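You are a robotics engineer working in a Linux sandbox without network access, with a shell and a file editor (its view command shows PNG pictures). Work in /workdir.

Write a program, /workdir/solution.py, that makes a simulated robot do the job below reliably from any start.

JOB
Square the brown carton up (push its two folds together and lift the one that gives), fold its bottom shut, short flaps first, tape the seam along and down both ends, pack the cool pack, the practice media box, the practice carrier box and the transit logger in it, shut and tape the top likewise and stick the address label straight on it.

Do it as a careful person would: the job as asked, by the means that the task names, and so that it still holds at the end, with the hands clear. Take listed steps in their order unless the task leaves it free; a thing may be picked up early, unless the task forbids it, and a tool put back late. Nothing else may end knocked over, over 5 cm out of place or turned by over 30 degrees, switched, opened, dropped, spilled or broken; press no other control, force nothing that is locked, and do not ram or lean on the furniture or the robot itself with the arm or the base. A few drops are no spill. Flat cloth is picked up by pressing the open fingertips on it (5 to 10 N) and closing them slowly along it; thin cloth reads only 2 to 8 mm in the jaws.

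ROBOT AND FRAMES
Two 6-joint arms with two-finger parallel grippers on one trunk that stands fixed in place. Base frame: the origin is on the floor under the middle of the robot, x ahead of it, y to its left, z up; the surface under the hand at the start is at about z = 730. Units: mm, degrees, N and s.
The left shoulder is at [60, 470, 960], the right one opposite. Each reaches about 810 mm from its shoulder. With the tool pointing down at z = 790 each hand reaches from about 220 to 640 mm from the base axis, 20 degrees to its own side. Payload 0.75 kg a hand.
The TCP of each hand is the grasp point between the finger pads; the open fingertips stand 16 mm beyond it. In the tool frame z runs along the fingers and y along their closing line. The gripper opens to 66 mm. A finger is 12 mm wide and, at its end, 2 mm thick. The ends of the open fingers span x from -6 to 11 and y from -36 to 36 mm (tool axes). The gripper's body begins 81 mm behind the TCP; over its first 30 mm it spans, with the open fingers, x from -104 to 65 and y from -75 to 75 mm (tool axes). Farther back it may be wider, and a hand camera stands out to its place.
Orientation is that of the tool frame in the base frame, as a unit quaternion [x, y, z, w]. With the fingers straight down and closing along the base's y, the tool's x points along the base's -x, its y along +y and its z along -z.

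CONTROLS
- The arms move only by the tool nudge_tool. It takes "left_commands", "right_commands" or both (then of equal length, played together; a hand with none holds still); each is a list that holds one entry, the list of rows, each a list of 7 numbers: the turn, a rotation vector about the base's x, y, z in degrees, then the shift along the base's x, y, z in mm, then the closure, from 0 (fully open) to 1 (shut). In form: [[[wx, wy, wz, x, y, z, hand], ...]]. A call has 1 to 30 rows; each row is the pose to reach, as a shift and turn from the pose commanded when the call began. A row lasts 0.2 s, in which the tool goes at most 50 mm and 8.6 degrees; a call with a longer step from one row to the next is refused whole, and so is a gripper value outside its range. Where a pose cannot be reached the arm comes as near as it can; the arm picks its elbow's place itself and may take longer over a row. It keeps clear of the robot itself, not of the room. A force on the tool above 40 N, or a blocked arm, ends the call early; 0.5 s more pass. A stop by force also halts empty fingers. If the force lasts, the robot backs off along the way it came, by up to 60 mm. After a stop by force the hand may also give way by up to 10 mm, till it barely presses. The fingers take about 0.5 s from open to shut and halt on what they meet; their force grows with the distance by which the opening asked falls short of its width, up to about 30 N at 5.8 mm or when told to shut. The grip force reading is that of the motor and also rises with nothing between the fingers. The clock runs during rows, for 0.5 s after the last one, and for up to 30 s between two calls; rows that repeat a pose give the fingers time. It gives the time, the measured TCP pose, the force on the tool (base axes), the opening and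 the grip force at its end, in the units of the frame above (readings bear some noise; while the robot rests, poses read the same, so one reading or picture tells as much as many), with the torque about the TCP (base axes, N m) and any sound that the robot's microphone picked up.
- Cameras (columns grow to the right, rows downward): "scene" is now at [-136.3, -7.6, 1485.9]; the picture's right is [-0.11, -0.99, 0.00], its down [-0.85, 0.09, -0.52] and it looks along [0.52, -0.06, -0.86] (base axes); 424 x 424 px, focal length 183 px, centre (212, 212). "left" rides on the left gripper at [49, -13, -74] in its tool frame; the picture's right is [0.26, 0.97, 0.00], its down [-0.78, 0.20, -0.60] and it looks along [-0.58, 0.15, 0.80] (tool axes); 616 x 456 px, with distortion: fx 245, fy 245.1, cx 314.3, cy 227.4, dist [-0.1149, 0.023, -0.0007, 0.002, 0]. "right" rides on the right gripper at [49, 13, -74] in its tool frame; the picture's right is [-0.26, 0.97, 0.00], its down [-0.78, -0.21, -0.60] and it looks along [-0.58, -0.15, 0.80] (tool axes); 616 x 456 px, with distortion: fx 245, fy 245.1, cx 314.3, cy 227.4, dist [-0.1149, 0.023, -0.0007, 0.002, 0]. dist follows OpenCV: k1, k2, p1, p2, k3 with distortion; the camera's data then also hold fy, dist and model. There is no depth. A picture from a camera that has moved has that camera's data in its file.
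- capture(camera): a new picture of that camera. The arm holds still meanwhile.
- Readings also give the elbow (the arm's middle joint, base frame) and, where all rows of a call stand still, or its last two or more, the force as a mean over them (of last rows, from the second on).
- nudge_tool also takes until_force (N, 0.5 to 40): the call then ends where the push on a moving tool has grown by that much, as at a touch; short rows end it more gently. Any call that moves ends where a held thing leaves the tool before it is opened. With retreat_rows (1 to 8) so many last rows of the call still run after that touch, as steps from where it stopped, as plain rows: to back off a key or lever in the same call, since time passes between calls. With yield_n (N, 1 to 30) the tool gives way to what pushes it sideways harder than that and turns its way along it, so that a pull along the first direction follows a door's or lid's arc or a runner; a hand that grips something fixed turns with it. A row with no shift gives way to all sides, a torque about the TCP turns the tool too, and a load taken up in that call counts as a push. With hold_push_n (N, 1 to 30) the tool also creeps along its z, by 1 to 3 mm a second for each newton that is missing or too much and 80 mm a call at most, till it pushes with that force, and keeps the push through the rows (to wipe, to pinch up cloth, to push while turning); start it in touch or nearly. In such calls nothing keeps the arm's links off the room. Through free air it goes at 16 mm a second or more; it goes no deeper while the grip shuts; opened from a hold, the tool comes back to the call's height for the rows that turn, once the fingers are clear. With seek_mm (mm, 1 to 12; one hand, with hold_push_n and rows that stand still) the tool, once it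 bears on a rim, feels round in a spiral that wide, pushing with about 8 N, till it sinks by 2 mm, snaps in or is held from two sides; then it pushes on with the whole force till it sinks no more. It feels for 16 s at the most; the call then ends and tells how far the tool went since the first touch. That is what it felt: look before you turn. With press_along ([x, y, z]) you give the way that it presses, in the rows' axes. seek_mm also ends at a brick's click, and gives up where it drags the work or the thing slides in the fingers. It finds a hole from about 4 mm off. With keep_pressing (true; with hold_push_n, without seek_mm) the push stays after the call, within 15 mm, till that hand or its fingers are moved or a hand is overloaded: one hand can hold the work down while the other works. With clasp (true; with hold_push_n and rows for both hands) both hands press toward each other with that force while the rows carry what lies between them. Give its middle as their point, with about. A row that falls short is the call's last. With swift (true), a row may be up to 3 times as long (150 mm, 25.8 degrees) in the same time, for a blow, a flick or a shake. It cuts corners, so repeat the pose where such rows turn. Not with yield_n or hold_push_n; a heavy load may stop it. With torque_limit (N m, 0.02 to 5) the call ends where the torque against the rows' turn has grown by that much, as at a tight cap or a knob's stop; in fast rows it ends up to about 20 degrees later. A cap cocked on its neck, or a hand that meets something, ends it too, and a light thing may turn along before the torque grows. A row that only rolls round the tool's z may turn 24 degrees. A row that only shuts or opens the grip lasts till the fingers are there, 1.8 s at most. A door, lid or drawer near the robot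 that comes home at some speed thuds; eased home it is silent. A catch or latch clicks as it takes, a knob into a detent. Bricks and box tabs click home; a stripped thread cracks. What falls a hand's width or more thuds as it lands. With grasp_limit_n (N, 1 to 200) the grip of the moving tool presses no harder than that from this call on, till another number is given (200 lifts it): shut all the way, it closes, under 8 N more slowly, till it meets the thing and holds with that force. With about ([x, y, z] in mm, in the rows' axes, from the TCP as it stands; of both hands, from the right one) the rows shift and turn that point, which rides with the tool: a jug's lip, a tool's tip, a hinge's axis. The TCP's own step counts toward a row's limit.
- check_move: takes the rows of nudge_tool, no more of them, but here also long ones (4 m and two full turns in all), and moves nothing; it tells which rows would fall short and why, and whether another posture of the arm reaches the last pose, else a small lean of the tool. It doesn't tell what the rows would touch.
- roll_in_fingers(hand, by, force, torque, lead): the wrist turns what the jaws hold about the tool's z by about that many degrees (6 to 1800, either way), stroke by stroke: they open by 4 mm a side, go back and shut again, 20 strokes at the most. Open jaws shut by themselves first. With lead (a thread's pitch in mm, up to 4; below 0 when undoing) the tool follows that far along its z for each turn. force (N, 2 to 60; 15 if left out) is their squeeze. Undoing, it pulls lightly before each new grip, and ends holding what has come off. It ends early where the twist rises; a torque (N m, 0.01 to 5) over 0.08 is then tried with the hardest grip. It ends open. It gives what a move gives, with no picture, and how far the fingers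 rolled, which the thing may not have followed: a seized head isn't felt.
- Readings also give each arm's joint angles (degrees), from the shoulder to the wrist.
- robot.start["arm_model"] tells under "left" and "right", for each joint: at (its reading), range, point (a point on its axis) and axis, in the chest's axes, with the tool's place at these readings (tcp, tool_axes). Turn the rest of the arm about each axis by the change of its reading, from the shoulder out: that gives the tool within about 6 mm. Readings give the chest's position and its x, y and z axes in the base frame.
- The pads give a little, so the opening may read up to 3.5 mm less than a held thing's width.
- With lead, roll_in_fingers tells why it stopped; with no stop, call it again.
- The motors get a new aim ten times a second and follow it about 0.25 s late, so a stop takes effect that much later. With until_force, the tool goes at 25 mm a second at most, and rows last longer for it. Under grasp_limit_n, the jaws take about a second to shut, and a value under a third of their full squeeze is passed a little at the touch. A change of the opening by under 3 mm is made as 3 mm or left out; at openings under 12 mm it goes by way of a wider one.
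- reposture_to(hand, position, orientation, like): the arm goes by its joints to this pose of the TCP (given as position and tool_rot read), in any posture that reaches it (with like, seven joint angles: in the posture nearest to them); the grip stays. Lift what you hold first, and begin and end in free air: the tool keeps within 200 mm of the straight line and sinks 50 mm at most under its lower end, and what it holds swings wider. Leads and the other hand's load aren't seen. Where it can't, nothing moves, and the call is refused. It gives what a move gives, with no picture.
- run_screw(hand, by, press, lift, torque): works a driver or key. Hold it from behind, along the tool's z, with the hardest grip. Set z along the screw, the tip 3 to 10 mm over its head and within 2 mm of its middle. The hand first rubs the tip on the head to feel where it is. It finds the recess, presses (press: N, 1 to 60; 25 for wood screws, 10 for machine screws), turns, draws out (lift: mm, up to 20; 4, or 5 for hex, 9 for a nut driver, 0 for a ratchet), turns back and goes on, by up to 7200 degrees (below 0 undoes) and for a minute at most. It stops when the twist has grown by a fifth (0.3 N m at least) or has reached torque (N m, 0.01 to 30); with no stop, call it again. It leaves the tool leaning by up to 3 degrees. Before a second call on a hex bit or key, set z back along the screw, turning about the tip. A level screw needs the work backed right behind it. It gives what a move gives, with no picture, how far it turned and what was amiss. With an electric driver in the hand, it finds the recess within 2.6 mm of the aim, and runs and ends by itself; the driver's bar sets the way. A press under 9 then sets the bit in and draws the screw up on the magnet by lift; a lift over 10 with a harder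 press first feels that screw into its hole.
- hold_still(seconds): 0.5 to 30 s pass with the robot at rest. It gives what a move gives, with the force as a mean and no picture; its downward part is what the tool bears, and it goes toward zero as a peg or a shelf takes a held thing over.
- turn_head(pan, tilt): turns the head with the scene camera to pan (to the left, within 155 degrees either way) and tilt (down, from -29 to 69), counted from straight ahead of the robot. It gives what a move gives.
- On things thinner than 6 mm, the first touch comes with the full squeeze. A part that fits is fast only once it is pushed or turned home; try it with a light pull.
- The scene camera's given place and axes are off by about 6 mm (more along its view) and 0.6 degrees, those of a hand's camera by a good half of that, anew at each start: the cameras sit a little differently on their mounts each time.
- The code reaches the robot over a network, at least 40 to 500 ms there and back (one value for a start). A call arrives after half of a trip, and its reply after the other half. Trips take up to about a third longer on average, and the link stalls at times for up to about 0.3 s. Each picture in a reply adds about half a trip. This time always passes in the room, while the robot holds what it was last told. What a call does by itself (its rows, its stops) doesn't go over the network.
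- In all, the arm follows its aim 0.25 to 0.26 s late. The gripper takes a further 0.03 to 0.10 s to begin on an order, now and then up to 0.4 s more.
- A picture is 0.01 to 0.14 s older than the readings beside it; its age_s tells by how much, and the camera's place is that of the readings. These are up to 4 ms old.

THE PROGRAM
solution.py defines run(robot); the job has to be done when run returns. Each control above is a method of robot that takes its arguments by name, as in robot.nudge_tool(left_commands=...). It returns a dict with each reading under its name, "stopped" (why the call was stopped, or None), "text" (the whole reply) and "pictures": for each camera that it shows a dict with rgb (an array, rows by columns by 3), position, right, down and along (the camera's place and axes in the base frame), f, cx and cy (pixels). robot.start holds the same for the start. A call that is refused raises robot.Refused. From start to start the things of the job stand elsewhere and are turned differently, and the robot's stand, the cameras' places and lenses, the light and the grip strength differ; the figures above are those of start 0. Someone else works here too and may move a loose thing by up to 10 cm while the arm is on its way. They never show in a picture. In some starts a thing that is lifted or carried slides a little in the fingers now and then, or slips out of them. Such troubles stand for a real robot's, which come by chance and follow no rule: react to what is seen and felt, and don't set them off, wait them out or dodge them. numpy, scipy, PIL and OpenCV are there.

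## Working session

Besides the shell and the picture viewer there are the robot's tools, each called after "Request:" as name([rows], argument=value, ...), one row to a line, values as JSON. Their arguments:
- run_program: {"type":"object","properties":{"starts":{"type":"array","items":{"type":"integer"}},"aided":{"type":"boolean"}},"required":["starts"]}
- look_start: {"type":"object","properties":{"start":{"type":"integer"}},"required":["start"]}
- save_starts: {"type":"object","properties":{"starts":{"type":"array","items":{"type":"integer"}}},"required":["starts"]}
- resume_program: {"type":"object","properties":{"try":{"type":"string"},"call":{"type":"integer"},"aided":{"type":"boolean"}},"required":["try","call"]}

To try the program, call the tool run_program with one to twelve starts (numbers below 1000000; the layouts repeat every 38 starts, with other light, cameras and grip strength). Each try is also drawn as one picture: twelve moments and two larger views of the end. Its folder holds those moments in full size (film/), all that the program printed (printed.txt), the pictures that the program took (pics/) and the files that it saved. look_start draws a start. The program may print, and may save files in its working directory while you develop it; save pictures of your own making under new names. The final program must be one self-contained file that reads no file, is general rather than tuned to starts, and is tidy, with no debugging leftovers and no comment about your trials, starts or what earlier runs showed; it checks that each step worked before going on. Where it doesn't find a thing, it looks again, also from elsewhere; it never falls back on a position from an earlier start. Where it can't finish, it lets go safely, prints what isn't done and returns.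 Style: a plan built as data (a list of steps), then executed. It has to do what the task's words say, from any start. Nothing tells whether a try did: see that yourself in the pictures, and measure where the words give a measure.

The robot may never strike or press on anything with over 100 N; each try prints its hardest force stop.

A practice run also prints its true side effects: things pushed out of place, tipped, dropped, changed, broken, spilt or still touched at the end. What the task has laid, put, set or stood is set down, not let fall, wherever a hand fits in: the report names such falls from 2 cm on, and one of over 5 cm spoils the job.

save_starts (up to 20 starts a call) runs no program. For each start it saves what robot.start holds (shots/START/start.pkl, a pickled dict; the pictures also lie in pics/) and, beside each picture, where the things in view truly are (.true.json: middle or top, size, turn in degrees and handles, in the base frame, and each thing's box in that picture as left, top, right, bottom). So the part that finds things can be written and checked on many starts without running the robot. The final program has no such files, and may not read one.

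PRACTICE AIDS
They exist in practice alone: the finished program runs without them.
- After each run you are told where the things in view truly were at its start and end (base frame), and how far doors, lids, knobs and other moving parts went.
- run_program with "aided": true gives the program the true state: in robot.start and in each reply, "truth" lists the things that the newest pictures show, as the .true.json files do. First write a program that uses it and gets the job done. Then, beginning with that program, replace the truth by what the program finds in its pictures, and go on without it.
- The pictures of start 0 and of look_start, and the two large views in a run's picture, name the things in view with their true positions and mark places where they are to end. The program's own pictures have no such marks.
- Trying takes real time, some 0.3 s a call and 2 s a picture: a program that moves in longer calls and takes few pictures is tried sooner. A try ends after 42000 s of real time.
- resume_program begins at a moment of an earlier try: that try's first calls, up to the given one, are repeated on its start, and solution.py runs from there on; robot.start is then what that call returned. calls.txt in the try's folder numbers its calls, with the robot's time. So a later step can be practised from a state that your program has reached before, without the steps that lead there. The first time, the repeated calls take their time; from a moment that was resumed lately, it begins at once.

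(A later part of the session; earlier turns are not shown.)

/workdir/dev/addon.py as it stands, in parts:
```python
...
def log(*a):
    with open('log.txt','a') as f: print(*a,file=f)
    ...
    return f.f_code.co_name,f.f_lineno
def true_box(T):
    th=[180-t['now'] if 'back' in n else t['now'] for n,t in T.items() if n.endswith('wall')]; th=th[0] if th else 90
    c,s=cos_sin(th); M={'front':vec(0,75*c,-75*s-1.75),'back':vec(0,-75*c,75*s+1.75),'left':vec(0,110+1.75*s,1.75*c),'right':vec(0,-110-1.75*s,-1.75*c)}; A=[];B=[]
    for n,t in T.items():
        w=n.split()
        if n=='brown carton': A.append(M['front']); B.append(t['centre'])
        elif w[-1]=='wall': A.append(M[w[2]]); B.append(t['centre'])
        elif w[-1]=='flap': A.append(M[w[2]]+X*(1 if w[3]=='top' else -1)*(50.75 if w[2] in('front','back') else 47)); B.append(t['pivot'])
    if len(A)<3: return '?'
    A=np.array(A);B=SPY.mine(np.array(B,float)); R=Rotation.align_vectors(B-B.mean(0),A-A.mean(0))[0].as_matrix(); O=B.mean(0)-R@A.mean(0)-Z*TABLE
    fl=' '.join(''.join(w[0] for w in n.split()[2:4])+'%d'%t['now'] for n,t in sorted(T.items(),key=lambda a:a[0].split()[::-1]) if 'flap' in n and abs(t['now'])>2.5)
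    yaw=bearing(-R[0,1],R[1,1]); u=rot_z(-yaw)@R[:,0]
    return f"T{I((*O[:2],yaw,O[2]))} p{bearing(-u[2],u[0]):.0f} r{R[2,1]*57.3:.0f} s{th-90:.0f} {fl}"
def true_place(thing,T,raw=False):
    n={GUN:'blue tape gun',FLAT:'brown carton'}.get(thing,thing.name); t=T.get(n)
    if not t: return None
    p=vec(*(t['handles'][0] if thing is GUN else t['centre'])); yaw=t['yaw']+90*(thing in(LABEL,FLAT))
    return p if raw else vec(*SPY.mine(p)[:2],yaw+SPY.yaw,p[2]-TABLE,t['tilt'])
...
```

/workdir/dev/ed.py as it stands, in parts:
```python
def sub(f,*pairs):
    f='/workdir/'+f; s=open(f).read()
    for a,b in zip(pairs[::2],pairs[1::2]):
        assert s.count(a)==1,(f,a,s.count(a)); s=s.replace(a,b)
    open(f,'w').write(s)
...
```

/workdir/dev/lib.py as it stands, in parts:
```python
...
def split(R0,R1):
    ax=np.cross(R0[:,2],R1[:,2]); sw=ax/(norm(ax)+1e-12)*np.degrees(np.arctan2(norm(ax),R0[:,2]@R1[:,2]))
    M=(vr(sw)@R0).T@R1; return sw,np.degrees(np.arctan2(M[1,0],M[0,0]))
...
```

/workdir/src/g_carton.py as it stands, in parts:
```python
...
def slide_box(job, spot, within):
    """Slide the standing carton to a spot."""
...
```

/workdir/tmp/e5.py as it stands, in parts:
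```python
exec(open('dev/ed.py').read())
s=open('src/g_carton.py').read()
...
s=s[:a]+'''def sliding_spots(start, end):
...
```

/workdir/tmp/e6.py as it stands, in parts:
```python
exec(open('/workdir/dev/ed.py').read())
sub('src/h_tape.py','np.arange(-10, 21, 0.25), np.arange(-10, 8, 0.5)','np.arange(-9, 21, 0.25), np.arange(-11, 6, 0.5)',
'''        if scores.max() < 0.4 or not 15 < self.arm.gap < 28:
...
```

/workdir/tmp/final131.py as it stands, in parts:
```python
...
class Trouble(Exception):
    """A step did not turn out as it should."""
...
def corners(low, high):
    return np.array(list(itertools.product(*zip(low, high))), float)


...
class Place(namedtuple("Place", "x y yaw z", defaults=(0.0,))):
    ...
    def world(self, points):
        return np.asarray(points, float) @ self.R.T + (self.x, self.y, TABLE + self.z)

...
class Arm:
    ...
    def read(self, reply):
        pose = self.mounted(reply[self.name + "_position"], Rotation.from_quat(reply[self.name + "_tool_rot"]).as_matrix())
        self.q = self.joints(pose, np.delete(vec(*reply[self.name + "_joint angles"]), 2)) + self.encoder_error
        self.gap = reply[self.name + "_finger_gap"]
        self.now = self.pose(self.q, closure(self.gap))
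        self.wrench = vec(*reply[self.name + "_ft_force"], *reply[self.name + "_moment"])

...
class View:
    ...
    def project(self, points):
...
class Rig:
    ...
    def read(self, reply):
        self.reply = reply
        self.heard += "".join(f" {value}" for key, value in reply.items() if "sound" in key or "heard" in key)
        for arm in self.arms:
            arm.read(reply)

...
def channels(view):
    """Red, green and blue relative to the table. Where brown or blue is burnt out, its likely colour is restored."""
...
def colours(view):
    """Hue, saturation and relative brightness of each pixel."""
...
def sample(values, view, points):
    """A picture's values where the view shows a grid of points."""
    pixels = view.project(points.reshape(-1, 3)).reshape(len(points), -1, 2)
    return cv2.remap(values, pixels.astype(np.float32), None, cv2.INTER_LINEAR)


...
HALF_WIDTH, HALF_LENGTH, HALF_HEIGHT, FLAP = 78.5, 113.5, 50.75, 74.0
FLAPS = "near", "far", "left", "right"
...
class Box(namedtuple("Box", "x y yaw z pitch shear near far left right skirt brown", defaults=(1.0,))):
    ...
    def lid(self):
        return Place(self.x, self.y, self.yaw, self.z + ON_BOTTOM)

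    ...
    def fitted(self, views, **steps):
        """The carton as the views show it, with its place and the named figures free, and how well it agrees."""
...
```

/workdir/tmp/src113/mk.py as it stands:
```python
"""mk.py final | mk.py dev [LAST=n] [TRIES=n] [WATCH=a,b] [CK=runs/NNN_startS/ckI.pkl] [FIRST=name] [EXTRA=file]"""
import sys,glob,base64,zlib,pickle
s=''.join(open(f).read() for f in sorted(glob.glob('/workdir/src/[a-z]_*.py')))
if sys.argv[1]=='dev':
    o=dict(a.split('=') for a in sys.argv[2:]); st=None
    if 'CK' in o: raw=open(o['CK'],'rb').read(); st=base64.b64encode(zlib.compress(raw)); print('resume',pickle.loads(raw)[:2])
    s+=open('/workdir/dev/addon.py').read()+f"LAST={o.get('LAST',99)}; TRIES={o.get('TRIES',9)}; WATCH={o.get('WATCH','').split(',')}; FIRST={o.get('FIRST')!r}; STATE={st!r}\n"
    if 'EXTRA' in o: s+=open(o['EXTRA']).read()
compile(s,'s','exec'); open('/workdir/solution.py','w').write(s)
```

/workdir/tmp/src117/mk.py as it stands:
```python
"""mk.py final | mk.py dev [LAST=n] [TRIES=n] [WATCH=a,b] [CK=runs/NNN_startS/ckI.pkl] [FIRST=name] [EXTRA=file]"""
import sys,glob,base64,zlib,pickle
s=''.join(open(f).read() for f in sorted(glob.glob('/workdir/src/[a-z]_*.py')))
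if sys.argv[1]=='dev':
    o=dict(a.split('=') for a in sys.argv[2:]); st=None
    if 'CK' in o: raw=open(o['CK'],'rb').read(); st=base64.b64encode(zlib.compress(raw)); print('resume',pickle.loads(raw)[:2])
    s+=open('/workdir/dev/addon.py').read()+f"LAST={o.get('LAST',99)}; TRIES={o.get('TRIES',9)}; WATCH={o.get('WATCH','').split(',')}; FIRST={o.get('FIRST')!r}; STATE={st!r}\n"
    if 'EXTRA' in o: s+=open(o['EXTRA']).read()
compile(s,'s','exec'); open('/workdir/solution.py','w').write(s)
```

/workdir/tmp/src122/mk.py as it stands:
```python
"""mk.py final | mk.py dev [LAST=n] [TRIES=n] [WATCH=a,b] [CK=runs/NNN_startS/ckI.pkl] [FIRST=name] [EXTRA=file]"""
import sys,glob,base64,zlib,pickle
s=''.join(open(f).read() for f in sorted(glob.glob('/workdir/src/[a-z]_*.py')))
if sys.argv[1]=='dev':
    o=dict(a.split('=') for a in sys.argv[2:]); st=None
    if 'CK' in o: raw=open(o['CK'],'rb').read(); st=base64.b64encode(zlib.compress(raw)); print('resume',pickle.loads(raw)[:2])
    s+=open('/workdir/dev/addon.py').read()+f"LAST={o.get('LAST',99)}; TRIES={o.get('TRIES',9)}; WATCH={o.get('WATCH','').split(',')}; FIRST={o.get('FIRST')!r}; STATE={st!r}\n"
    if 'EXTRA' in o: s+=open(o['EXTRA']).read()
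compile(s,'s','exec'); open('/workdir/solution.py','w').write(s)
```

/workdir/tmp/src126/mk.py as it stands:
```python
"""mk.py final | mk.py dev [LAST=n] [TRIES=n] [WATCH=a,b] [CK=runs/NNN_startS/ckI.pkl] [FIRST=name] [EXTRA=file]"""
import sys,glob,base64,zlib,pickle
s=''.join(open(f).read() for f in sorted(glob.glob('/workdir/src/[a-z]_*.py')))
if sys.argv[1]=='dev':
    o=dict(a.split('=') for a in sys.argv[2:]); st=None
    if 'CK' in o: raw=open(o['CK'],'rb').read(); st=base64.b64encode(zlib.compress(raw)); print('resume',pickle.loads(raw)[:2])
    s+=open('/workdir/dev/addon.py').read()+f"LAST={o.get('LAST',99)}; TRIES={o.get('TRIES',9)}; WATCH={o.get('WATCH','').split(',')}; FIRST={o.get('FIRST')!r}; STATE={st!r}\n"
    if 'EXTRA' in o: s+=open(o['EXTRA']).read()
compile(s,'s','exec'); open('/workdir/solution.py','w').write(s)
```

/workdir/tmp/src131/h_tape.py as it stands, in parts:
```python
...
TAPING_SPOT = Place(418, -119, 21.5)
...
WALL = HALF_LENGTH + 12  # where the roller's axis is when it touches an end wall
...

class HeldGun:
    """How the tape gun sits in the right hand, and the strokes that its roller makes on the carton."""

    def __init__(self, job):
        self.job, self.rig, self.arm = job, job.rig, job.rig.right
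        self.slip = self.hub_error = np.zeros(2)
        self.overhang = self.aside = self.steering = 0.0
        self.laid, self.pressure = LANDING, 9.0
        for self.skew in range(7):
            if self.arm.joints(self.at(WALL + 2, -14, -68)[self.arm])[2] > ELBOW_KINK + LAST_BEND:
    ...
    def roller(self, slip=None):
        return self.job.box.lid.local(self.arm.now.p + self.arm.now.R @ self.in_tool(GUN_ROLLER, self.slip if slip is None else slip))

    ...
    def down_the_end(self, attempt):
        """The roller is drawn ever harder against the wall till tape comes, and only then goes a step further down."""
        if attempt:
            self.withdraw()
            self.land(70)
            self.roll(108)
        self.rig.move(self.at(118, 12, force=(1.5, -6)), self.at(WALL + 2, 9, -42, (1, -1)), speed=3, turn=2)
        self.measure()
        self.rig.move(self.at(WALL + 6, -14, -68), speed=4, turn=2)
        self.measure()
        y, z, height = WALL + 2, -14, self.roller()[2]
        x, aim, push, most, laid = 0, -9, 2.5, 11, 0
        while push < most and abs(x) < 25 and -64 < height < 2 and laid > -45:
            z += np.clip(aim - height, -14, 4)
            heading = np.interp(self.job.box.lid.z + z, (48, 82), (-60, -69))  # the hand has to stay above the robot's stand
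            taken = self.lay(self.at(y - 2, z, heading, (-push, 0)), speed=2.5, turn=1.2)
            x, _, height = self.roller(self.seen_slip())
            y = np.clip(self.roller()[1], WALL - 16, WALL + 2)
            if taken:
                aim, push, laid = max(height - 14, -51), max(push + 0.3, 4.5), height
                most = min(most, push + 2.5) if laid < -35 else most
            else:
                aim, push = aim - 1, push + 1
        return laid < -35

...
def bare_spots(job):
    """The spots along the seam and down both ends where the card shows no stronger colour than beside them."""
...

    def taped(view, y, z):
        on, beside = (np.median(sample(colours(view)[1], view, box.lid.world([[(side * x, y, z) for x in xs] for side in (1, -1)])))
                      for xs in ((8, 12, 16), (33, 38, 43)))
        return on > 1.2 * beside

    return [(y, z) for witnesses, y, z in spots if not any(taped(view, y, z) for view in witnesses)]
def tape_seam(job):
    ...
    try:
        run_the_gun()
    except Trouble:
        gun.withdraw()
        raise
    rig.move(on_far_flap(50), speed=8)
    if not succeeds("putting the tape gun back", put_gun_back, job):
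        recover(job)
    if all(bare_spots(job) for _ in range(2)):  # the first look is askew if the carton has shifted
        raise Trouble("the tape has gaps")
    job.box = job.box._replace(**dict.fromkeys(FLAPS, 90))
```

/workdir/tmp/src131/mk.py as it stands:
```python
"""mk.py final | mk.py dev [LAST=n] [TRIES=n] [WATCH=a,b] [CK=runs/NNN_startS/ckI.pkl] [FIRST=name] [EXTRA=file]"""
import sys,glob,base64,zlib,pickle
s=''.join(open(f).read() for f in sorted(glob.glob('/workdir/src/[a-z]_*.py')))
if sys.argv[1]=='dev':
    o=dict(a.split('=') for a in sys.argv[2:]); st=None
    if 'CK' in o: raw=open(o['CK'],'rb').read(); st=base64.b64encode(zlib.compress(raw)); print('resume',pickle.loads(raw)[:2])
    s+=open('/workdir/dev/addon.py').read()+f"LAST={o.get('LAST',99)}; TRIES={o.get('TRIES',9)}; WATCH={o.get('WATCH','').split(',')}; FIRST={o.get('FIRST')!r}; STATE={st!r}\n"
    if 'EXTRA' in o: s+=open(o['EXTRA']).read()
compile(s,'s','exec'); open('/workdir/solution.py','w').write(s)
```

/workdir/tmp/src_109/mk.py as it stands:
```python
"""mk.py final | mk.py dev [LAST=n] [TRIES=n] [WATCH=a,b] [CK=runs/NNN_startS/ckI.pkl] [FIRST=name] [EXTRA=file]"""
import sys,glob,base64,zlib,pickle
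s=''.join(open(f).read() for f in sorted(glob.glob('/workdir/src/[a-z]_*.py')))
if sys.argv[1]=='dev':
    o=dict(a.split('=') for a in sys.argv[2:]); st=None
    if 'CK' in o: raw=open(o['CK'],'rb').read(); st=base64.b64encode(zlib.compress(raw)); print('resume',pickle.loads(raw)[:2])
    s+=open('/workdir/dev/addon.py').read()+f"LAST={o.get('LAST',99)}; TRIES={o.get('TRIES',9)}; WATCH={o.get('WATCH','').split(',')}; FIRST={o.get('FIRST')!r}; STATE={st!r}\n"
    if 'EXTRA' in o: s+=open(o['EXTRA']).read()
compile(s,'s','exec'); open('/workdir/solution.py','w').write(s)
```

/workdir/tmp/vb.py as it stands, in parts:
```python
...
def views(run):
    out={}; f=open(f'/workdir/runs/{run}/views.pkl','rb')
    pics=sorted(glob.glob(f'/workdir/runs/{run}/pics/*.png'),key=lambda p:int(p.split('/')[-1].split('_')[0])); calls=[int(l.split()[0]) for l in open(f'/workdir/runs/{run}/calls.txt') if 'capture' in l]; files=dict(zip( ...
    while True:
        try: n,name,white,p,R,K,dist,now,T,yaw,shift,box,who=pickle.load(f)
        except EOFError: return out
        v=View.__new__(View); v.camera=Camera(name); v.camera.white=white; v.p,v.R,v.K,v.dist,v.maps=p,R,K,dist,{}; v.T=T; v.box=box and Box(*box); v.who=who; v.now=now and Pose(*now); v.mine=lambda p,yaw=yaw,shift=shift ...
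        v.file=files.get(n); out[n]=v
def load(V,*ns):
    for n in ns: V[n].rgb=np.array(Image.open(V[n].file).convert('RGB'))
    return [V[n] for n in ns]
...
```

```bash
cd /workdir && cat > tmp/bs.py <<'E'
exec(open('/workdir/tmp/vb.py').read())
import re
def bare_looks(run):
    V=views(run); L=open(f'/workdir/runs/{run}/log.txt').read().splitlines(); out=[]
    for i,l in enumerate(L):
        if l.startswith('  bare'):
            n=int(L[i-2].split()[0]); ns=[n+1,n+2,n+3]
            later=[k for k in V if k>n+3]
            m=re.match(r'  box \[(.*?)\] s(-?\d+)',L[i-1]); 
            out.append((ns,l,L[i-1]))
    return V,out
def refit(vs):
    box,ag=vs[0].box.fitted(vs,**dict.fromkeys(FLAPS,24)); return box
def show(items):
    rows=[]
    for run,k in items:
        V,out=bare_looks(run); ns,l,b=out[k]; vs=load(V,*ns); print(run,ns,l,b); box=refit(vs); ims=[]
        for v in vs:
            P=v.project(box.lid.world(corners((-80,-120,-60),(80,120,0)))); lo=np.maximum(P.min(0)-5,0).astype(int); hi=(P.max(0)+5).astype(int)
            crop=v.rgb[lo[1]:hi[1],lo[0]:hi[0]]; s=min(520/crop.shape[1],340/crop.shape[0]); im=cv2.resize(crop,None,fx=s,fy=s,interpolation=cv2.INTER_CUBIC)
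            for y in range(-102,103,24):
                for x in (-38,-12,12,38):
                    p=(v.project(box.lid.world([[x,y,0]]))[0]-lo+.5)*s; cv2.circle(im,(int(p[0]),int(p[1])),1,(0,0,255),-1)
            if v.camera.name!='scene': im=im[::-1,::-1]
            ims.append(np.pad(im,((0,342-im.shape[0]),(0,522-im.shape[1]),(0,0))))
        rows.append(np.hstack(ims))
    Image.fromarray(np.vstack(rows)).save('/workdir/tmp/m.png')
if __name__=='__main__': show([('132_start350',0),('132_start350',1),('132_start344',4)])
E
python3 tmp/bs.py
```

```text
132_start350 [359, 360, 361]   bare [(-102, 0), (-90, 0), (-54, 0), (-42, 0), (-113.5, -12), (-113.5, -22), (-113.5, -32), (-113.5, -40)]   box [472 -121 43 126] s-2 [87 89 90 89] 0.99 T[472 -119 43 126] p90 r0 s-2 bb90 fb90 lb90 rb90
132_start350 [363, 364, 365]   bare [(-66, 0)]   box [471 -121 43 126] s-2 [87 89 94 96] 0.98 T[472 -119 43 126] p90 r-0 s-2 bb90 fb90 lb90 rb90
132_start344 [897, 898, 899]   bare [(78, 0), (90, 0), (102, 0)]   box [426 -113 24 52] s2 [87 90 92 95] 0.99 T[428 -116 24 52] p-90 r-0 s-0 bt90 ft90 lt90 rt90
```

View /workdir/tmp/m.png

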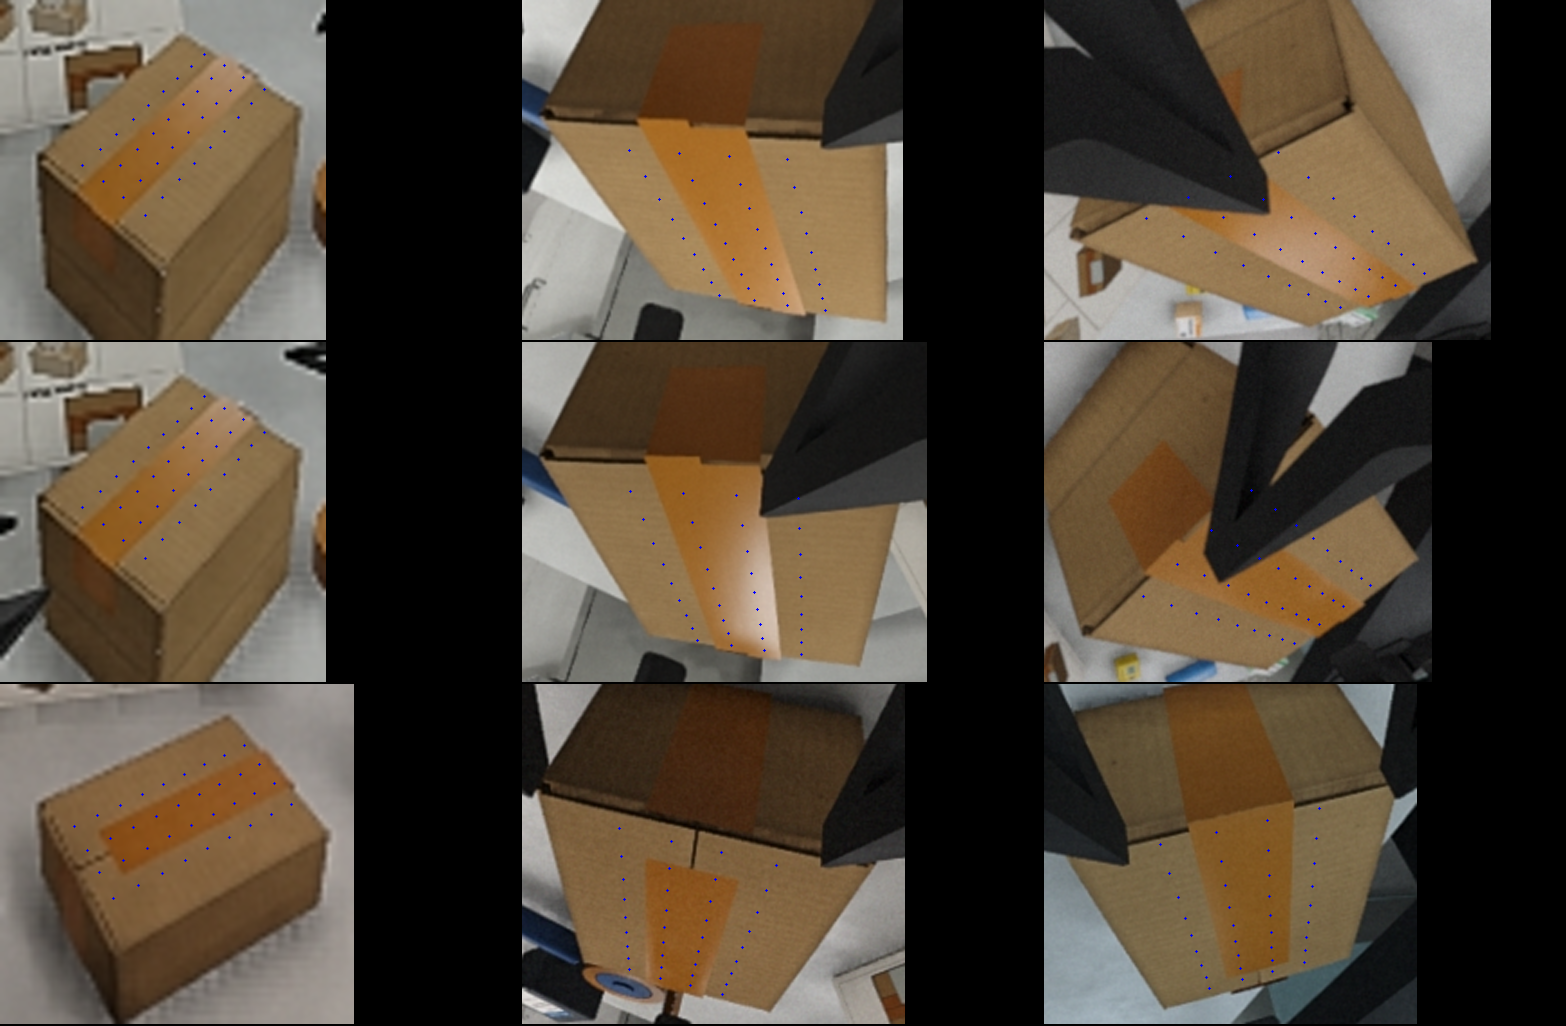

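```bash
cd /workdir && awk '$1>=322 && $1<=358 && $2+0>0' runs/132_start350/log.txt | cut -c1-190; cat > tmp/tb.py <<'E'
exec(open('/workdir/tmp/vb.py').read())
src=open('/workdir/dev/addon.py').read(); exec(src[src.index('def true_box'):src.index('def true_place')])
V=views(sys.argv[1])
class S: pass
SPY=S()
for n,v in V.items():
    if int(sys.argv[2])<=n<=int(sys.argv[3]): SPY.mine=v.mine; print(n,v.camera.name,true_box(v.T)[:40])
E
python3 tmp/tb.py 132_start350 315 360
```

```text
322 494 m down_the_end:1885 l[60 92 4]e[0 0 3]g0F[-3 3 25] r[27 295 104]e[0 -2 15]g20  roller[2 134 -6] 
324 496 m down_the_end:1892 l[60 92 4]e[0 0 3]g0F[-3 2 23] r[31 288 94]e[4 -4 11]g20  roller[4 126 -14] 
326 498 m down_the_end:1892 l[60 92 4]e[0 0 3]g0F[-3 2 23] r[29 288 92]e[2 -3 5]g20 rip roller[3 125 -15] 
328 500 m down_the_end:1892 l[60 92 4]e[0 0 3]g0F[-3 2 23] r[29 286 88]e[1 -4 15]g20 rip roller[3 125 -20] 
330 502 m down_the_end:1892 l[60 92 4]e[0 0 3]g0F[-3 2 23] r[29 286 74]e[2 -3 15]g20  roller[4 125 -35] 
332 504 m down_the_end:1892 l[60 92 4]e[0 0 3]g0F[-2 2 24] r[29 285 70]e[2 -4 13]g20 rip roller[4 124 -39] 
334 505 m down_the_end:1892 l[60 92 4]e[0 0 3]g0F[-3 2 24] r[29 285 65]e[2 -4 16]g20  roller[4 123 -44] 
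336 507 m down_the_end:1892 l[60 91 4]e[0 -1 3]g0F[-1 0 23] r[38 273 56]e[10 -15 11]g20  roller[8 111 -51] 
338 509 m down_the_end:1892 l[61 91 5]e[1 -1 3]g0F[-1 -1 22] r[41 259 50]e[13 -17 2]g20F[0 20 -10]  roller[9 95 -54] 
341 518 m cut:1914 l[61 92 4]e[1 0 3]g0F[-3 0 23] r[41 183 125]e[12 -17 2]g20 snap roller[12 101 -51] 
343 528 m cut:1915 l[61 92 4]e[1 0 3]g0F[-3 2 24] r[28 -167 258]e[-1 -2 5]g20  roller[-1 -148 64] 
344 530 m tape_seam:2085 l[60 94 47]e[0 2 -5]g0 r[28 -167 258]e[-1 -2 4]g20  roller[-1 -148 64] 
345 536 t put_gun_back:1972 l[60 94 47]e[0 2 -4]g0 r[-244 -303 355]e[-1 -1 5]g20  roller[-51 -305 322] 
348 545 t put_gun_back:1978 l[60 94 47]e[0 2 -4]g0 r[-326 -134 118]e[-1 -2 3]g20  roller[-232 -215 -37] 
349 546 s put_gun_back:1979 l[60 94 47]e[0 2 -4]g0 r[-324 -132 114]e[1 1 -1]g20  roller[-226 -212 -40] 
351 555 m put_gun_back:1980 l[60 94 47]e[0 2 -4]g0 r[-149 -205 -142]e[2 -1 3]g20  roller[16 -310 -112] 
352 556 m set_down:1184 l[60 94 47]e[0 2 -4]g0 r[-122 -210 -160]e[1 2 2]g20  roller[38 -311 -105] 
354 558 s set_down:1186 l[60 94 47]e[0 2 -4]g0 r[-123 -212 -163]e[-1 0 -1]g20  roller[36 -316 -112] 
355 559 m set_down:1188 l[60 94 47]e[0 2 -4]g0 r[-122 -213 -174]e[0 -1 1]g20  roller[37 -316 -122] 
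356 560 m set_down:1190 l[60 94 47]e[0 2 -4]g0 r[-124 -214 -176]e[-2 -2 0]g38  
357 562 m set_down:1191 l[60 94 47]e[0 2 -4]g0 r[-124 -213 -101]e[-1 -1 0]g38  
358 567 t inspect:1594 l[0 186 56]e[0 1 0] r[-2 -186 57]e[-2 -1 0]  
315 right T[427 -114 22 126] p90 r-0 s-2 bb90 fb90
317 right T[427 -114 22 126] p90 r-0 s-2 bb90 fb90
321 right T[427 -114 22 127] p90 r-0 s-2 bb90 fb90
323 right T[427 -114 22 127] p90 r-0 s-2 bb90 fb90
325 right T[427 -114 22 126] p90 r-0 s-2 bb90 fb90
327 right T[427 -114 22 126] p90 r-0 s-2 bb90 fb90
329 right T[427 -114 22 126] p90 r-0 s-2 bb90 fb90
331 right T[427 -114 22 126] p90 r-0 s-2 bb90 fb90
333 right T[427 -114 22 126] p90 r-0 s-2 bb90 fb90
335 right T[427 -114 22 126] p90 r-0 s-2 bb90 fb90
337 right T[444 -118 31 127] p90 r-0 s-2 bb90 fb90
339 right T[470 -117 43 128] p90 r-1 s-2 bb90 fb90
346 right T[472 -119 43 126] p90 r-0 s-2 bb90 fb90
359 scene T[472 -119 43 126] p90 r0 s-2 bb90 fb90 
360 left T[472 -119 43 126] p90 r0 s-2 bb90 fb90 
```

```bash
cd /workdir && grep -n -A12 "^def channels\|^def colours\|^def sample" src/*.py | cut -d- -f3- | head -50; cat > tmp/bs2.py <<'E'
__name__='x'
exec(open('/workdir/tmp/bs.py').read())
from multiprocessing import Pool
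def one(run):
    rows=[]
    try: V,out=bare_looks(run)
    except Exception as e: return rows
    for k,(ns,l,b) in enumerate(out):
        try: vs=load(V,*ns)
        except Exception: continue
        m=re.match(r'  box \[(.*?)\] s(-?\d+)',b); x,y,yaw,z=map(float,m.group(1).split()); box=vs[0].box._replace(x=x,y=y,yaw=yaw,z=z)
        for j,v in enumerate(vs):
            r,g,bl=channels(v); maps=colours(v)[1],r**2.2-bl**2.2
            spots=[(y,0) for y in range(-102,103,12) if j==0 or np.sign(y)==(1,-1)[j-1]]+([((1,-1)[j-1]*HALF_LENGTH,-d) for d in (12,22,32,40)] if j else [])
            for y,z in spots:
                val=[[np.median(sample(M,v,box.lid.world([[(s*x,y,z) for x in xs] for s in (1,-1)]))) for xs in ((8,12,16),(33,38,43),(55,60,65))] for M in maps]
                rows.append((run,k,j,y,z,val[0][0]/(val[0][1]+1e-6),val[1][0]/(val[1][1]+1e-6),val[0][1]/(val[0][2]+1e-6),val[1][1]/(val[1][2]+1e-6)))
    return rows
runs=[r.split('/')[-2] for r in sorted(glob.glob('/workdir/runs/1[23]*/views.pkl'))]
R=sum(map(one,runs),[]); pickle.dump(R,open('/workdir/tmp/bs2.pkl','wb'))
A=np.array([r[2:] for r in R],float); print(len(runs),len(A))
for name,m in (('scene',A[:,0]==0),('hand top',(A[:,0]>0)&(A[:,2]==0)),('wall',A[:,2]<0)):
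    print(name,m.sum())
    for c,n in zip(range(3,7),('sat','chroma','ctl sat','ctl chroma')): print('  ',n,np.round(np.percentile(A[m,c],[.2,1,3,10,50,90,97,99,99.8]),2).tolist())
E
time python3 tmp/bs2.py
```

```text
src/e_see.py:12:def channels(view):
    """Red, green and blue relative to the table. Where brown or blue is burnt out, its likely colour is restored."""
    rgb = cv2.GaussianBlur(view.rgb.astype(np.float32), (0, 0), 0.6)
    (r, g, b), (burnt_r, burnt_g, burnt_b) = np.moveaxis(rgb / view.camera.white, 2, 0), np.moveaxis(rgb > BURNT, 2, 0)
    brown = burnt_r & (0.4 * g < b) & (b < 0.82 * g)
    g = np.where(brown & burnt_g, np.maximum(g, 1.5 * b), g)
    r = np.where(brown, np.maximum(r, 1.25 * g), r)
    b = np.where(burnt_b & (r < 0.7 * g), np.maximum(b, 1.45 * g), b)
    return np.float32([r, g, b])


src/e_see.py:23:def colours(view):
    """Hue, saturation and relative brightness of each pixel."""
    if "colours" not in view.maps:
        r, g, b = channels(view)
        u, v, level = r - b, (2 * g - r - b) / 3 ** 0.5, np.maximum(np.maximum(r, g), b)
        light = float(np.percentile(level[::4, ::4], 88) * (1 + 0.6 * (view.rgb[::4, ::4] > BURNT).mean()))
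        view.maps["colours"] = bearing(v, u), np.hypot(u, v) / (r + g + b + 0.02), level / light
    return view.maps["colours"]


def evidence(view, cue):
    """For each pixel: 1 where it shows the cue, -1 where it doesn't, 0 where it is too dark to tell."""
    if cue not in view.maps:

src/e_see.py:57:def sample(values, view, points):
    """A picture's values where the view shows a grid of points."""
    pixels = view.project(points.reshape(-1, 3)).reshape(len(points), -1, 2)
    return cv2.remap(values, pixels.astype(np.float32), None, cv2.INTER_LINEAR)


def table_colour(view):
    """The colour of white: the table's or, if that is burnt out, that of the greys in the picture."""
    pixels = view.project(skin((280, -560, TABLE), (620, 420, TABLE), 10)).round().astype(int)
    pixels = pixels[((pixels >= 0) & (pixels < view.rgb.shape[1::-1])).all(1)]
    samples = view.rgb[pixels[:, 1], pixels[:, 0]].astype(float)
    white = np.median(samples[samples.min(1) >= np.percentile(samples.min(1), 70)], axis=0)
    if white.max() < BURNT:
48 4532
scene 1854
   sat [0.8, 0.87, 1.06, 1.42, 1.91, 2.18, 2.28, 2.34, 2.38]
   chroma [1.03, 1.31, 1.33, 1.35, 1.41, 1.51, 1.59, 1.66, 1.78]
   ctl sat [0.96, 0.98, 0.99, 1.0, 1.02, 1.05, 1.06, 1.08, 1.12]
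   ctl chroma [0.96, 0.97, 0.99, 1.0, 1.03, 1.06, 1.08, 1.1, 1.13]
hand top 1854
   sat [0.07, 0.16, 0.37, 0.93, 1.95, 2.22, 2.4, 3.37, 3.94]
   chroma [-0.01, 0.01, 0.74, 1.32, 1.44, 1.54, 2.77, 3.12, 14.16]
   ctl sat [0.17, 0.67, 0.96, 0.99, 1.0, 1.06, 1.63, 1.8, 1.97]
   ctl chroma [0.01, 0.49, 0.94, 0.97, 1.01, 1.09, 1.95, 2.12, 4.85]
wall 824
   sat [0.03, 0.05, 0.1, 1.32, 1.61, 2.15, 2.32, 2.7, 3.36]
   chroma [-0.04, -0.01, 0.01, 1.19, 1.46, 1.7, 1.96, 2.78, 3.71]
   ctl sat [0.08, 0.27, 0.61, 0.98, 1.03, 1.76, 1.89, 1.93, 1.99]
   ctl chroma [-0.01, 0.02, 0.57, 0.96, 1.18, 2.27, 2.64, 2.88, 3.34]
real	0m9.253s
user	0m8.640s
sys	0m0.396s
```

```bash
cd /workdir && python3 - <<'E'
exec(open('dev/ed.py').read())
sub('src/h_tape.py','''    def taped(view, y, z):
        on, beside = (np.median(sample(colours(view)[1], view, box.lid.world([[(side * x, y, z) for x in xs] for side in (1, -1)])))
                      for xs in ((8, 12, 16), (33, 38, 43)))
        return on > 1.2 * beside
''','''    def stronger(values, view, y, z):
        on, beside = (np.median(sample(values, view, box.lid.world([[(side * x, y, z) for x in xs] for side in (1, -1)])))
                      for xs in ((8, 12, 16), (33, 38, 43)))
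        return on > 1.2 * beside

    def taped(view, y, z):
        return stronger(colours(view)[1], view, y, z) or z == 0 and stronger(excess_red(view), view, y, z)
''','''class HeldGun:
''','''def excess_red(view):
    """For each pixel: how much more red light than blue it sends, which white glare does not change."""
    r, _, b = channels(view) ** 2.2
    return r - b


class HeldGun:
''','''            y = np.clip(self.roller()[1], WALL - 16, WALL + 2)
            if taken:
''','''            before, y = y, np.clip(self.roller()[1], WALL - 16, WALL + 2)
            if laid < -35 and y < before - 5:  # the carton begins to give way
                break
            if taken:
''','''    if all(bare_spots(job) for _ in range(2)):  # the first look is askew if the carton has shifted
        raise Trouble("the tape has gaps")
''','''    if bare_spots(job):  # the look is askew if the carton has shifted
        slide_box(job, TAPING_SPOT, 35)
        if bare_spots(job):
            raise Trouble("the tape has gaps")
''')
E
grep -h -c "neither fold gave" runs/132_start*/log.txt | tr '\n' ' '; echo; for s in 342 343 349; do awk '/^== 1 /{f=1} /^== 2 /{f=0} f' runs/132_start$s/log.txt | grep -E "buckle|!!" | cut -c1-150 | tail -22; echo; done | head -48
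```

```text
0 1 1 1 0 0 0 0 1 1 
62 100 t buckle:1366 l[1 127 84]e[1 1 -1] r[2 -280 86]e[2 0 1]  
66 104 m buckle:1366 l[-1 128 21]e[-1 2 -1] r[1 -281 22]e[1 -1 0]  
71 108 s buckle:1366 l[1 123 22]e[2 0 0] r[-2 -283 20]e[-2 0 -2]  
72 110 m buckle:1369 l[-2 125 2]e[-2 -1 2]F[-8 8 22] r[1 -278 1]e[1 2 4]  
73 111 m buckle:1373 l[-2 125 2]e[-2 0 0]F[-6 4 24] r[-2 -277 5]e[-2 1 0]  
74 114 m buckle:1379 l[-1 125 2]e[-1 0 0] r[-2 -262 2]e[-2 1 1]  
75 116 m buckle:1382 l[-1 125 2]e[-1 0 0] r[-1 -261 18]e[-1 0 -1]  
76 118 m buckle:1384 l[2 128 2]e[2 3 0] r[3 -258 21]e[3 3 1]  
77 122 m buckle:1385 l[2 128 2]e[2 3 0] r[4 -252 73]e[4 0 3]  
78 126 m buckle:1387 l[-1 130 16]e[-1 0 -1] r[1 -274 17]e[1 0 0]  
!! neither fold gave
98 160 t buckle:1366 l[-1 126 84]e[-1 0 -1] r[2 -281 85]e[2 -1 0]  
102 164 m buckle:1366 l[1 126 19]e[1 0 -3] r[0 -282 20]e[0 -2 -2]  
107 168 s buckle:1366 l[0 123 23]e[1 -1 1]b[1 -8 0 -5 0 9] r[0 -281 22]e[0 1 0]  
108 170 m buckle:1369 l[-2 127 2]e[-2 1 2]b[1 -8 0 -5 0 9] r[1 -278 1]e[1 2 4]  
109 171 m buckle:1373 l[-3 127 2]e[-3 0 0]b[1 -8 0 -5 0 9] r[-1 -275 7]e[-1 3 2]  
110 174 m buckle:1379 l[-2 128 2]e[-2 1 0]b[1 -8 0 -5 0 9] r[1 -260 5]e[1 1 4]  
111 177 m buckle:1382 l[-2 128 2]e[-2 1 0]b[1 -8 0 -5 0 9] r[1 -258 24]e[1 1 1]  
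112 179 m buckle:1384 l[1 132 2]e[1 5 0]b[1 -8 0 -5 0 9] r[4 -254 27]e[4 5 4]  
113 183 m buckle:1385 l[-1 130 2]e[-1 3 0]b[1 -8 0 -5 0 9] r[1 -237 82]e[1 14 8]  

86 146 t buckle:1366 l[0 127 85]e[0 1 0] r[1 -280 85]e[1 0 0]  
90 150 m buckle:1366 l[-2 128 21]e[-2 2 -1] r[-1 -282 23]e[-1 -2 1]  
95 155 s buckle:1366 l[4 125 21]e[1 0 -1]b[1 -1 -6 -6 3 11] r[3 -280 21]e[0 1 -1]  
96 158 m buckle:1369 l[0 126 0]e[0 0 0]b[1 -1 -6 -6 3 11] r[1 -278 -1]e[1 2 2]  
97 159 m buckle:1373 l[1 126 0]e[1 0 0]F[-3 5 22]b[1 -1 -6 -6 3 11] r[1 -277 4]e[1 1 1]  
98 162 m buckle:1379 l[2 126 0]e[2 0 0]F[-10 15 14]b[1 -1 -6 -6 3 11] r[3 -261 2]e[3 1 3]  
99 165 m buckle:1382 l[2 127 0]e[2 1 0]b[1 -1 -6 -6 3 11] r[2 -260 19]e[2 0 -1]  
100 167 m buckle:1384 l[4 128 0]e[4 2 1]b[1 -1 -6 -6 3 11] r[5 -259 21]e[5 2 1]  
101 171 m buckle:1385 l[4 128 0]e[4 2 1]b[1 -1 -6 -6 3 11] r[6 -251 75]e[6 1 5]  
102 175 m buckle:1387 l[1 131 16]e[1 0 1]b[1 -1 -6 -6 3 11] r[1 -271 18]e[1 2 1]  
!! neither fold gave
111 198 t buckle:1366 l[0 126 85]e[0 0 0] r[0 -279 84]e[0 1 -1]  
115 203 m buckle:1366 l[-1 127 21]e[-1 1 -1] r[-1 -280 21]e[-1 0 -1]  
118 203 s buckle:1366 l[0 127 21]e[-1 1 -1] r[0 -280 21]e[-1 0 -1]  
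119 207 m buckle:1369 l[-2 129 0]e[-2 3 0] r[0 -281 -1]e[0 -1 2]  
120 209 m buckle:1373 l[-2 129 0]e[-2 0 0]F[-6 4 24] r[-2 -282 1]e[-2 -1 -2]  
121 212 m buckle:1379 l[-1 129 0]e[-1 0 0] r[0 -258 3]e[0 1 4]  
122 215 m buckle:1382 l[-1 129 0]e[-1 0 0] r[2 -258 21]e[2 0 0]  
123 218 m buckle:1384 l[1 131 0]e[1 3 0] r[6 -255 24]e[6 3 3]  
124 222 m buckle:1385 l[1 131 0]e[1 2 0] r[1 -237 77]e[1 12 6]  

99 145 t buckle:1366 l[-1 125 84]e[-1 -1 -1] r[1 -279 85]e[1 1 0]  
103 147 m buckle:1366 l[0 127 19]e[0 1 -3] r[0 -280 22]e[0 0 0]  
108 150 s buckle:1366 l[-1 123 21]e[0 0 -1] r[4 -282 21]e[0 0 -1]  
109 151 m buckle:1369 l[-2 126 1]e[-2 0 1] r[1 -281 0]e[1 -1 3]  
110 152 m buckle:1373 l[-2 126 1]e[-2 0 0] r[-2 -282 3]e[-2 -2 -1]  
111 155 m buckle:1379 l[-2 126 1]e[-2 0 0] r[1 -263 1]e[1 0 1]  
```

```bash
cd /workdir && grep -n -B14 -A3 "STOP.*force" runs/132_start320/log.txt | cut -c1-170; echo; awk '/^== 7 /{f=1} /no tape comes/{f=0} f' runs/132_start344/log.txt | grep -v "^  gun" | tail -42 | cut -c1-150
```

```text
490-640 956 m take_gun:1951 l[391 -53 107]e[-2 0 2]F[-5 8 24] r[371 -463 47]e[-2 -1 1]g38  
491-  find tape gun [325 -472 11] T[320 -473 12 29 0]
492-644 958 s take_gun:1951 l[391 -53 107]e[-2 0 2]F[-5 7 24] r[374 -464 46]e[1 -2 0]g38  
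493-645 960 m take_gun:1951 l[391 -53 107]e[-2 0 2]F[-6 7 24] r[374 -464 15]e[-1 -2 1]g38  
494-  find tape gun [328 -472 11] T[320 -473 12 29 0]
495-648 961 s take_gun:1951 l[391 -53 107]e[-2 0 2]F[-6 8 24] r[375 -461 14]e[0 1 0]g38  
496-649 963 m take_gun:1958 l[391 -53 107]e[-2 0 2]F[-4 6 24] r[378 -461 6]e[2 1 5]g38F[-13 -1 32]  
497-650 964 m ease:534 l[-2 72 4]e[-2 0 2]F[-6 8 28] r[-171 -299 -97]e[1 0 0]g38  
498-651 966 m take_gun:1960 l[391 -53 107]e[-2 0 2]F[-6 9 28] r[379 -461 7]e[1 0 1]g22  
499-652 967 m take_gun:1955 l[391 -53 107]e[-2 0 2]F[-6 9 28] r[379 -461 7]e[1 0 1]g38  
500-653 968 m take_gun:1956 l[391 -53 107]e[-2 0 2]F[-6 9 28] r[374 -461 15]e[1 2 1]g38  
501-655 970 s take_gun:1957 l[391 -53 107]e[-2 0 2]F[-7 7 27] r[374 -463 14]e[1 0 0]g38  
502-656 972 m take_gun:1958 l[392 -54 107]e[-1 -1 2]F[-5 6 23] r[376 -464 6]e[3 -1 5]g38F[-10 -1 35]  
503-657 973 m ease:534 l[-2 72 4]e[-2 0 2]F[-8 9 27] r[-175 -301 -97]e[0 0 0]g38  
504:  STOP 658 stopped in row 1 (right hand): the force on the tool passed its limit at 40 N (the readings are from after the stop); the commanded pose is now the measure
505-!! stopped in row 1 (right hand): the force on the tool passed its limit at 40 N
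506-660 976 m let_go:2279 l[-2 71 7]e[0 0 2] r[-175 -300 -97]e[0 0 0]g34  
507-661 978 m let_go:2280 l[0 82 38]e[0 -1 2] r[-182 -298 -66]e[-6 1 -2]g34  

260 382 m take_gun:1958 l[396 -50 180]e[-3 1 2]b[0 -7 4 1 3 -1] r[409 -450 3]e[2 0 2]g38  
261 383 m ease:534 l[-4 70 3]e[-3 2 2]b[0 -7 4 1 3 -1] r[-126 -312 -174]e[0 0 0]g38  
262 385 m take_gun:1960 l[396 -50 180]e[-3 1 2]b[0 -7 4 1 3 -1] r[411 -449 3]e[2 1 0]g25  
263 386 m take_gun:1955 l[396 -50 180]e[-3 1 2]b[0 -7 4 1 3 -1] r[411 -449 3]e[2 1 0]g38  
264 387 m take_gun:1956 l[396 -50 180]e[-3 1 2]b[0 -7 4 1 3 -1] r[405 -449 14]e[2 1 0]g38  
265 388 s take_gun:1957 l[396 -50 180]e[-3 1 2]b[0 -7 4 1 3 -1] r[403 -450 15]e[0 0 1]g38  
266 390 m take_gun:1958 l[396 -50 180]e[-3 0 2]b[0 -7 4 1 3 -1] r[402 -451 3]e[-1 -1 2]g38F[-5 1 23]  
267 391 m ease:534 l[-3 70 3]e[-3 1 2]b[0 -7 4 1 3 -1] r[-133 -310 -173]e[0 0 0]g38  
268 393 m take_gun:1960 l[396 -50 180]e[-3 1 2]b[0 -7 4 1 3 -1] r[402 -450 3]e[0 1 0]g20  
271 403 m take_gun:1963 l[396 -50 180]e[-3 1 2]b[0 -7 4 1 3 -1] r[182 -445 281]e[1 0 3]g19  roller[-255 -288 -58] 
273 411 t take_gun:1964 l[396 -50 180]e[-3 1 2]b[0 -7 4 1 3 -1] r[314 -490 532]e[-1 -1 1]g19  roller[-43 -311 319] 
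275 419 t tape_seam:2079 l[-4 70 4]e[-3 2 2]b[0 -7 4 1 3 -1] r[30 -164 260]e[0 0 2]g19  roller[1 -150 72] 
279 422 m up_the_end:1841 l[-4 70 4]e[-3 2 2]b[0 -7 4 1 3 -1] r[13 -155 151]e[0 1 6]g19  roller[3 -139 -44] 
280 423 s up_the_end:1842 l[-4 70 4]e[-3 2 2]b[0 -7 4 1 3 -1] r[12 -157 142]e[-1 0 -2]g19  roller[-1 -142 -52] 
281 426 m up_the_end:1843 l[-4 70 4]e[-3 2 2]b[0 -7 4 1 3 -1] r[14 -139 142]e[1 0 -2]g20  roller[0 -129 -52] 
282 427 m up_the_end:1845 l[-4 70 4]e[-3 2 2]b[0 -7 4 1 3 -1] r[12 -130 142]e[-1 8 -2]g20  roller[-1 -119 -53] 
283 428 m up_the_end:1845 l[-4 70 4]e[-3 2 2]b[0 -7 4 1 3 -1] r[11 -127 143]e[-2 12 -4]g20  roller[-4 -116 -51] 
284 429 m up_the_end:1845 l[-4 70 4]e[-3 2 2]b[0 -7 4 1 3 -1] r[11 -123 145]e[-2 16 -5]g21  roller[-4 -110 -49] 
285 430 m up_the_end:1845 l[-3 70 4]e[-3 2 2]b[0 -7 4 1 3 -1] r[11 -119 149]e[-2 20 -4]g22  roller[-6 -104 -45] 
286 432 m withdraw:1907 l[-4 70 4]e[-3 2 2]b[0 -7 4 1 3 -1] r[10 -152 149]e[1 -1 -1]g19 rip roller[-2 -138 -46] 
287 436 m withdraw:1908 l[-4 70 4]e[-3 2 2]b[0 -7 4 1 3 -1] r[9 -154 224]e[0 -3 -4]g19  roller[-5 -138 30] 
287 436 s withdraw:1909 l[-4 70 4]e[-3 2 2]b[0 -7 4 1 3 -1] r[9 -154 224]e[0 -3 -4]g19  roller[-5 -138 30] 
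291 439 m up_the_end:1841 l[-4 70 4]e[-3 2 2]b[0 -7 4 1 3 -1] r[4 -156 145]e[0 -1 -1]g19  roller[-4 -143 -51] 
291 439 s up_the_end:1842 l[-4 70 4]e[-3 2 2]b[0 -7 4 1 3 -1] r[4 -156 145]e[0 -1 -1]g19  roller[-4 -143 -51] 
292 441 m up_the_end:1843 l[-4 70 4]e[-3 2 2]b[0 -7 4 1 3 -1] r[3 -138 143]e[-1 -2 -3]g19  roller[-5 -130 -53] 
293 442 m up_the_end:1845 l[-4 70 4]e[-3 2 2]b[0 -7 4 1 3 -1] r[2 -128 144]e[-2 8 -2]g20  roller[-6 -119 -52] 
294 443 m up_the_end:1845 l[-4 70 4]e[-3 2 2]b[0 -7 4 1 3 -1] r[3 -125 145]e[-1 12 -4]g21  roller[-7 -115 -51] 
295 444 m up_the_end:1845 l[-4 70 4]e[-3 2 2]b[0 -7 4 1 3 -1] r[2 -120 147]e[-2 16 -5]g21  roller[-8 -108 -49] 
296 445 m up_the_end:1845 l[-4 70 4]e[-3 2 2]b[0 -7 4 1 3 -1] r[1 -117 150]e[-3 19 -5]g22  roller[-10 -102 -45] 
297 448 m withdraw:1907 l[-4 70 4]e[-3 2 2]b[0 -7 4 1 3 -1] r[12 -151 150]e[1 -2 -1]g19  roller[6 -139 -46] 
298 452 m withdraw:1908 l[-4 70 4]e[-3 2 2]b[0 -7 4 1 3 -1] r[12 -151 226]e[0 -2 -4]g19  roller[3 -136 31] 
298 452 s withdraw:1909 l[-4 70 4]e[-3 2 2]b[0 -7 4 1 3 -1] r[12 -151 226]e[0 -2 -4]g19  roller[3 -136 31] 
302 455 m up_the_end:1841 l[-4 70 4]e[-3 2 2]b[0 -7 4 1 3 -1] r[15 -154 147]e[1 -1 -1]g19  roller[5 -141 -50] 
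302 455 s up_the_end:1842 l[-4 70 4]e[-3 2 2]b[0 -7 4 1 3 -1] r[15 -154 147]e[1 -1 -1]g19  roller[5 -141 -50] 
303 457 m up_the_end:1843 l[-4 70 4]e[-3 2 2]b[0 -7 4 1 3 -1] r[14 -137 145]e[0 -1 -2]g19  roller[5 -130 -53] 
304 458 m up_the_end:1845 l[-4 70 4]e[-3 2 2]b[0 -7 4 1 3 -1] r[13 -128 145]e[0 8 -2]g20  roller[3 -121 -52] 
305 459 m up_the_end:1845 l[-4 70 4]e[-3 2 2]b[0 -7 4 1 3 -1] r[13 -123 146]e[-1 13 -4]g21  roller[0 -113 -51] 
306 460 m up_the_end:1845 l[-4 70 4]e[-3 2 2]b[0 -7 4 1 3 -1] r[11 -119 149]e[-2 17 -5]g21  roller[0 -108 -49] 
307 461 m up_the_end:1845 l[-3 70 4]e[-3 2 2]b[0 -7 4 1 3 -1] r[10 -115 153]e[-4 20 -4]g22  roller[-2 -101 -44] 
308 464 m withdraw:1907 l[-3 70 4]e[-3 2 2]b[0 -7 4 1 3 -1] r[15 -149 152]e[1 -2 -1]g19  roller[6 -138 -45] 
309 467 m withdraw:1908 l[-3 70 4]e[-3 2 2]b[0 -7 4 1 3 -1] r[15 -149 228]e[1 -2 -4]g19  roller[4 -136 30] 
309 467 s withdraw:1909 l[-3 70 4]e[-3 2 2]b[0 -7 4 1 3 -1] r[15 -149 228]e[1 -2 -4]g19  roller[4 -136 30] 
```

```bash
cd /workdir && python3 src/mk.py dev
```

```text
(no output)
```

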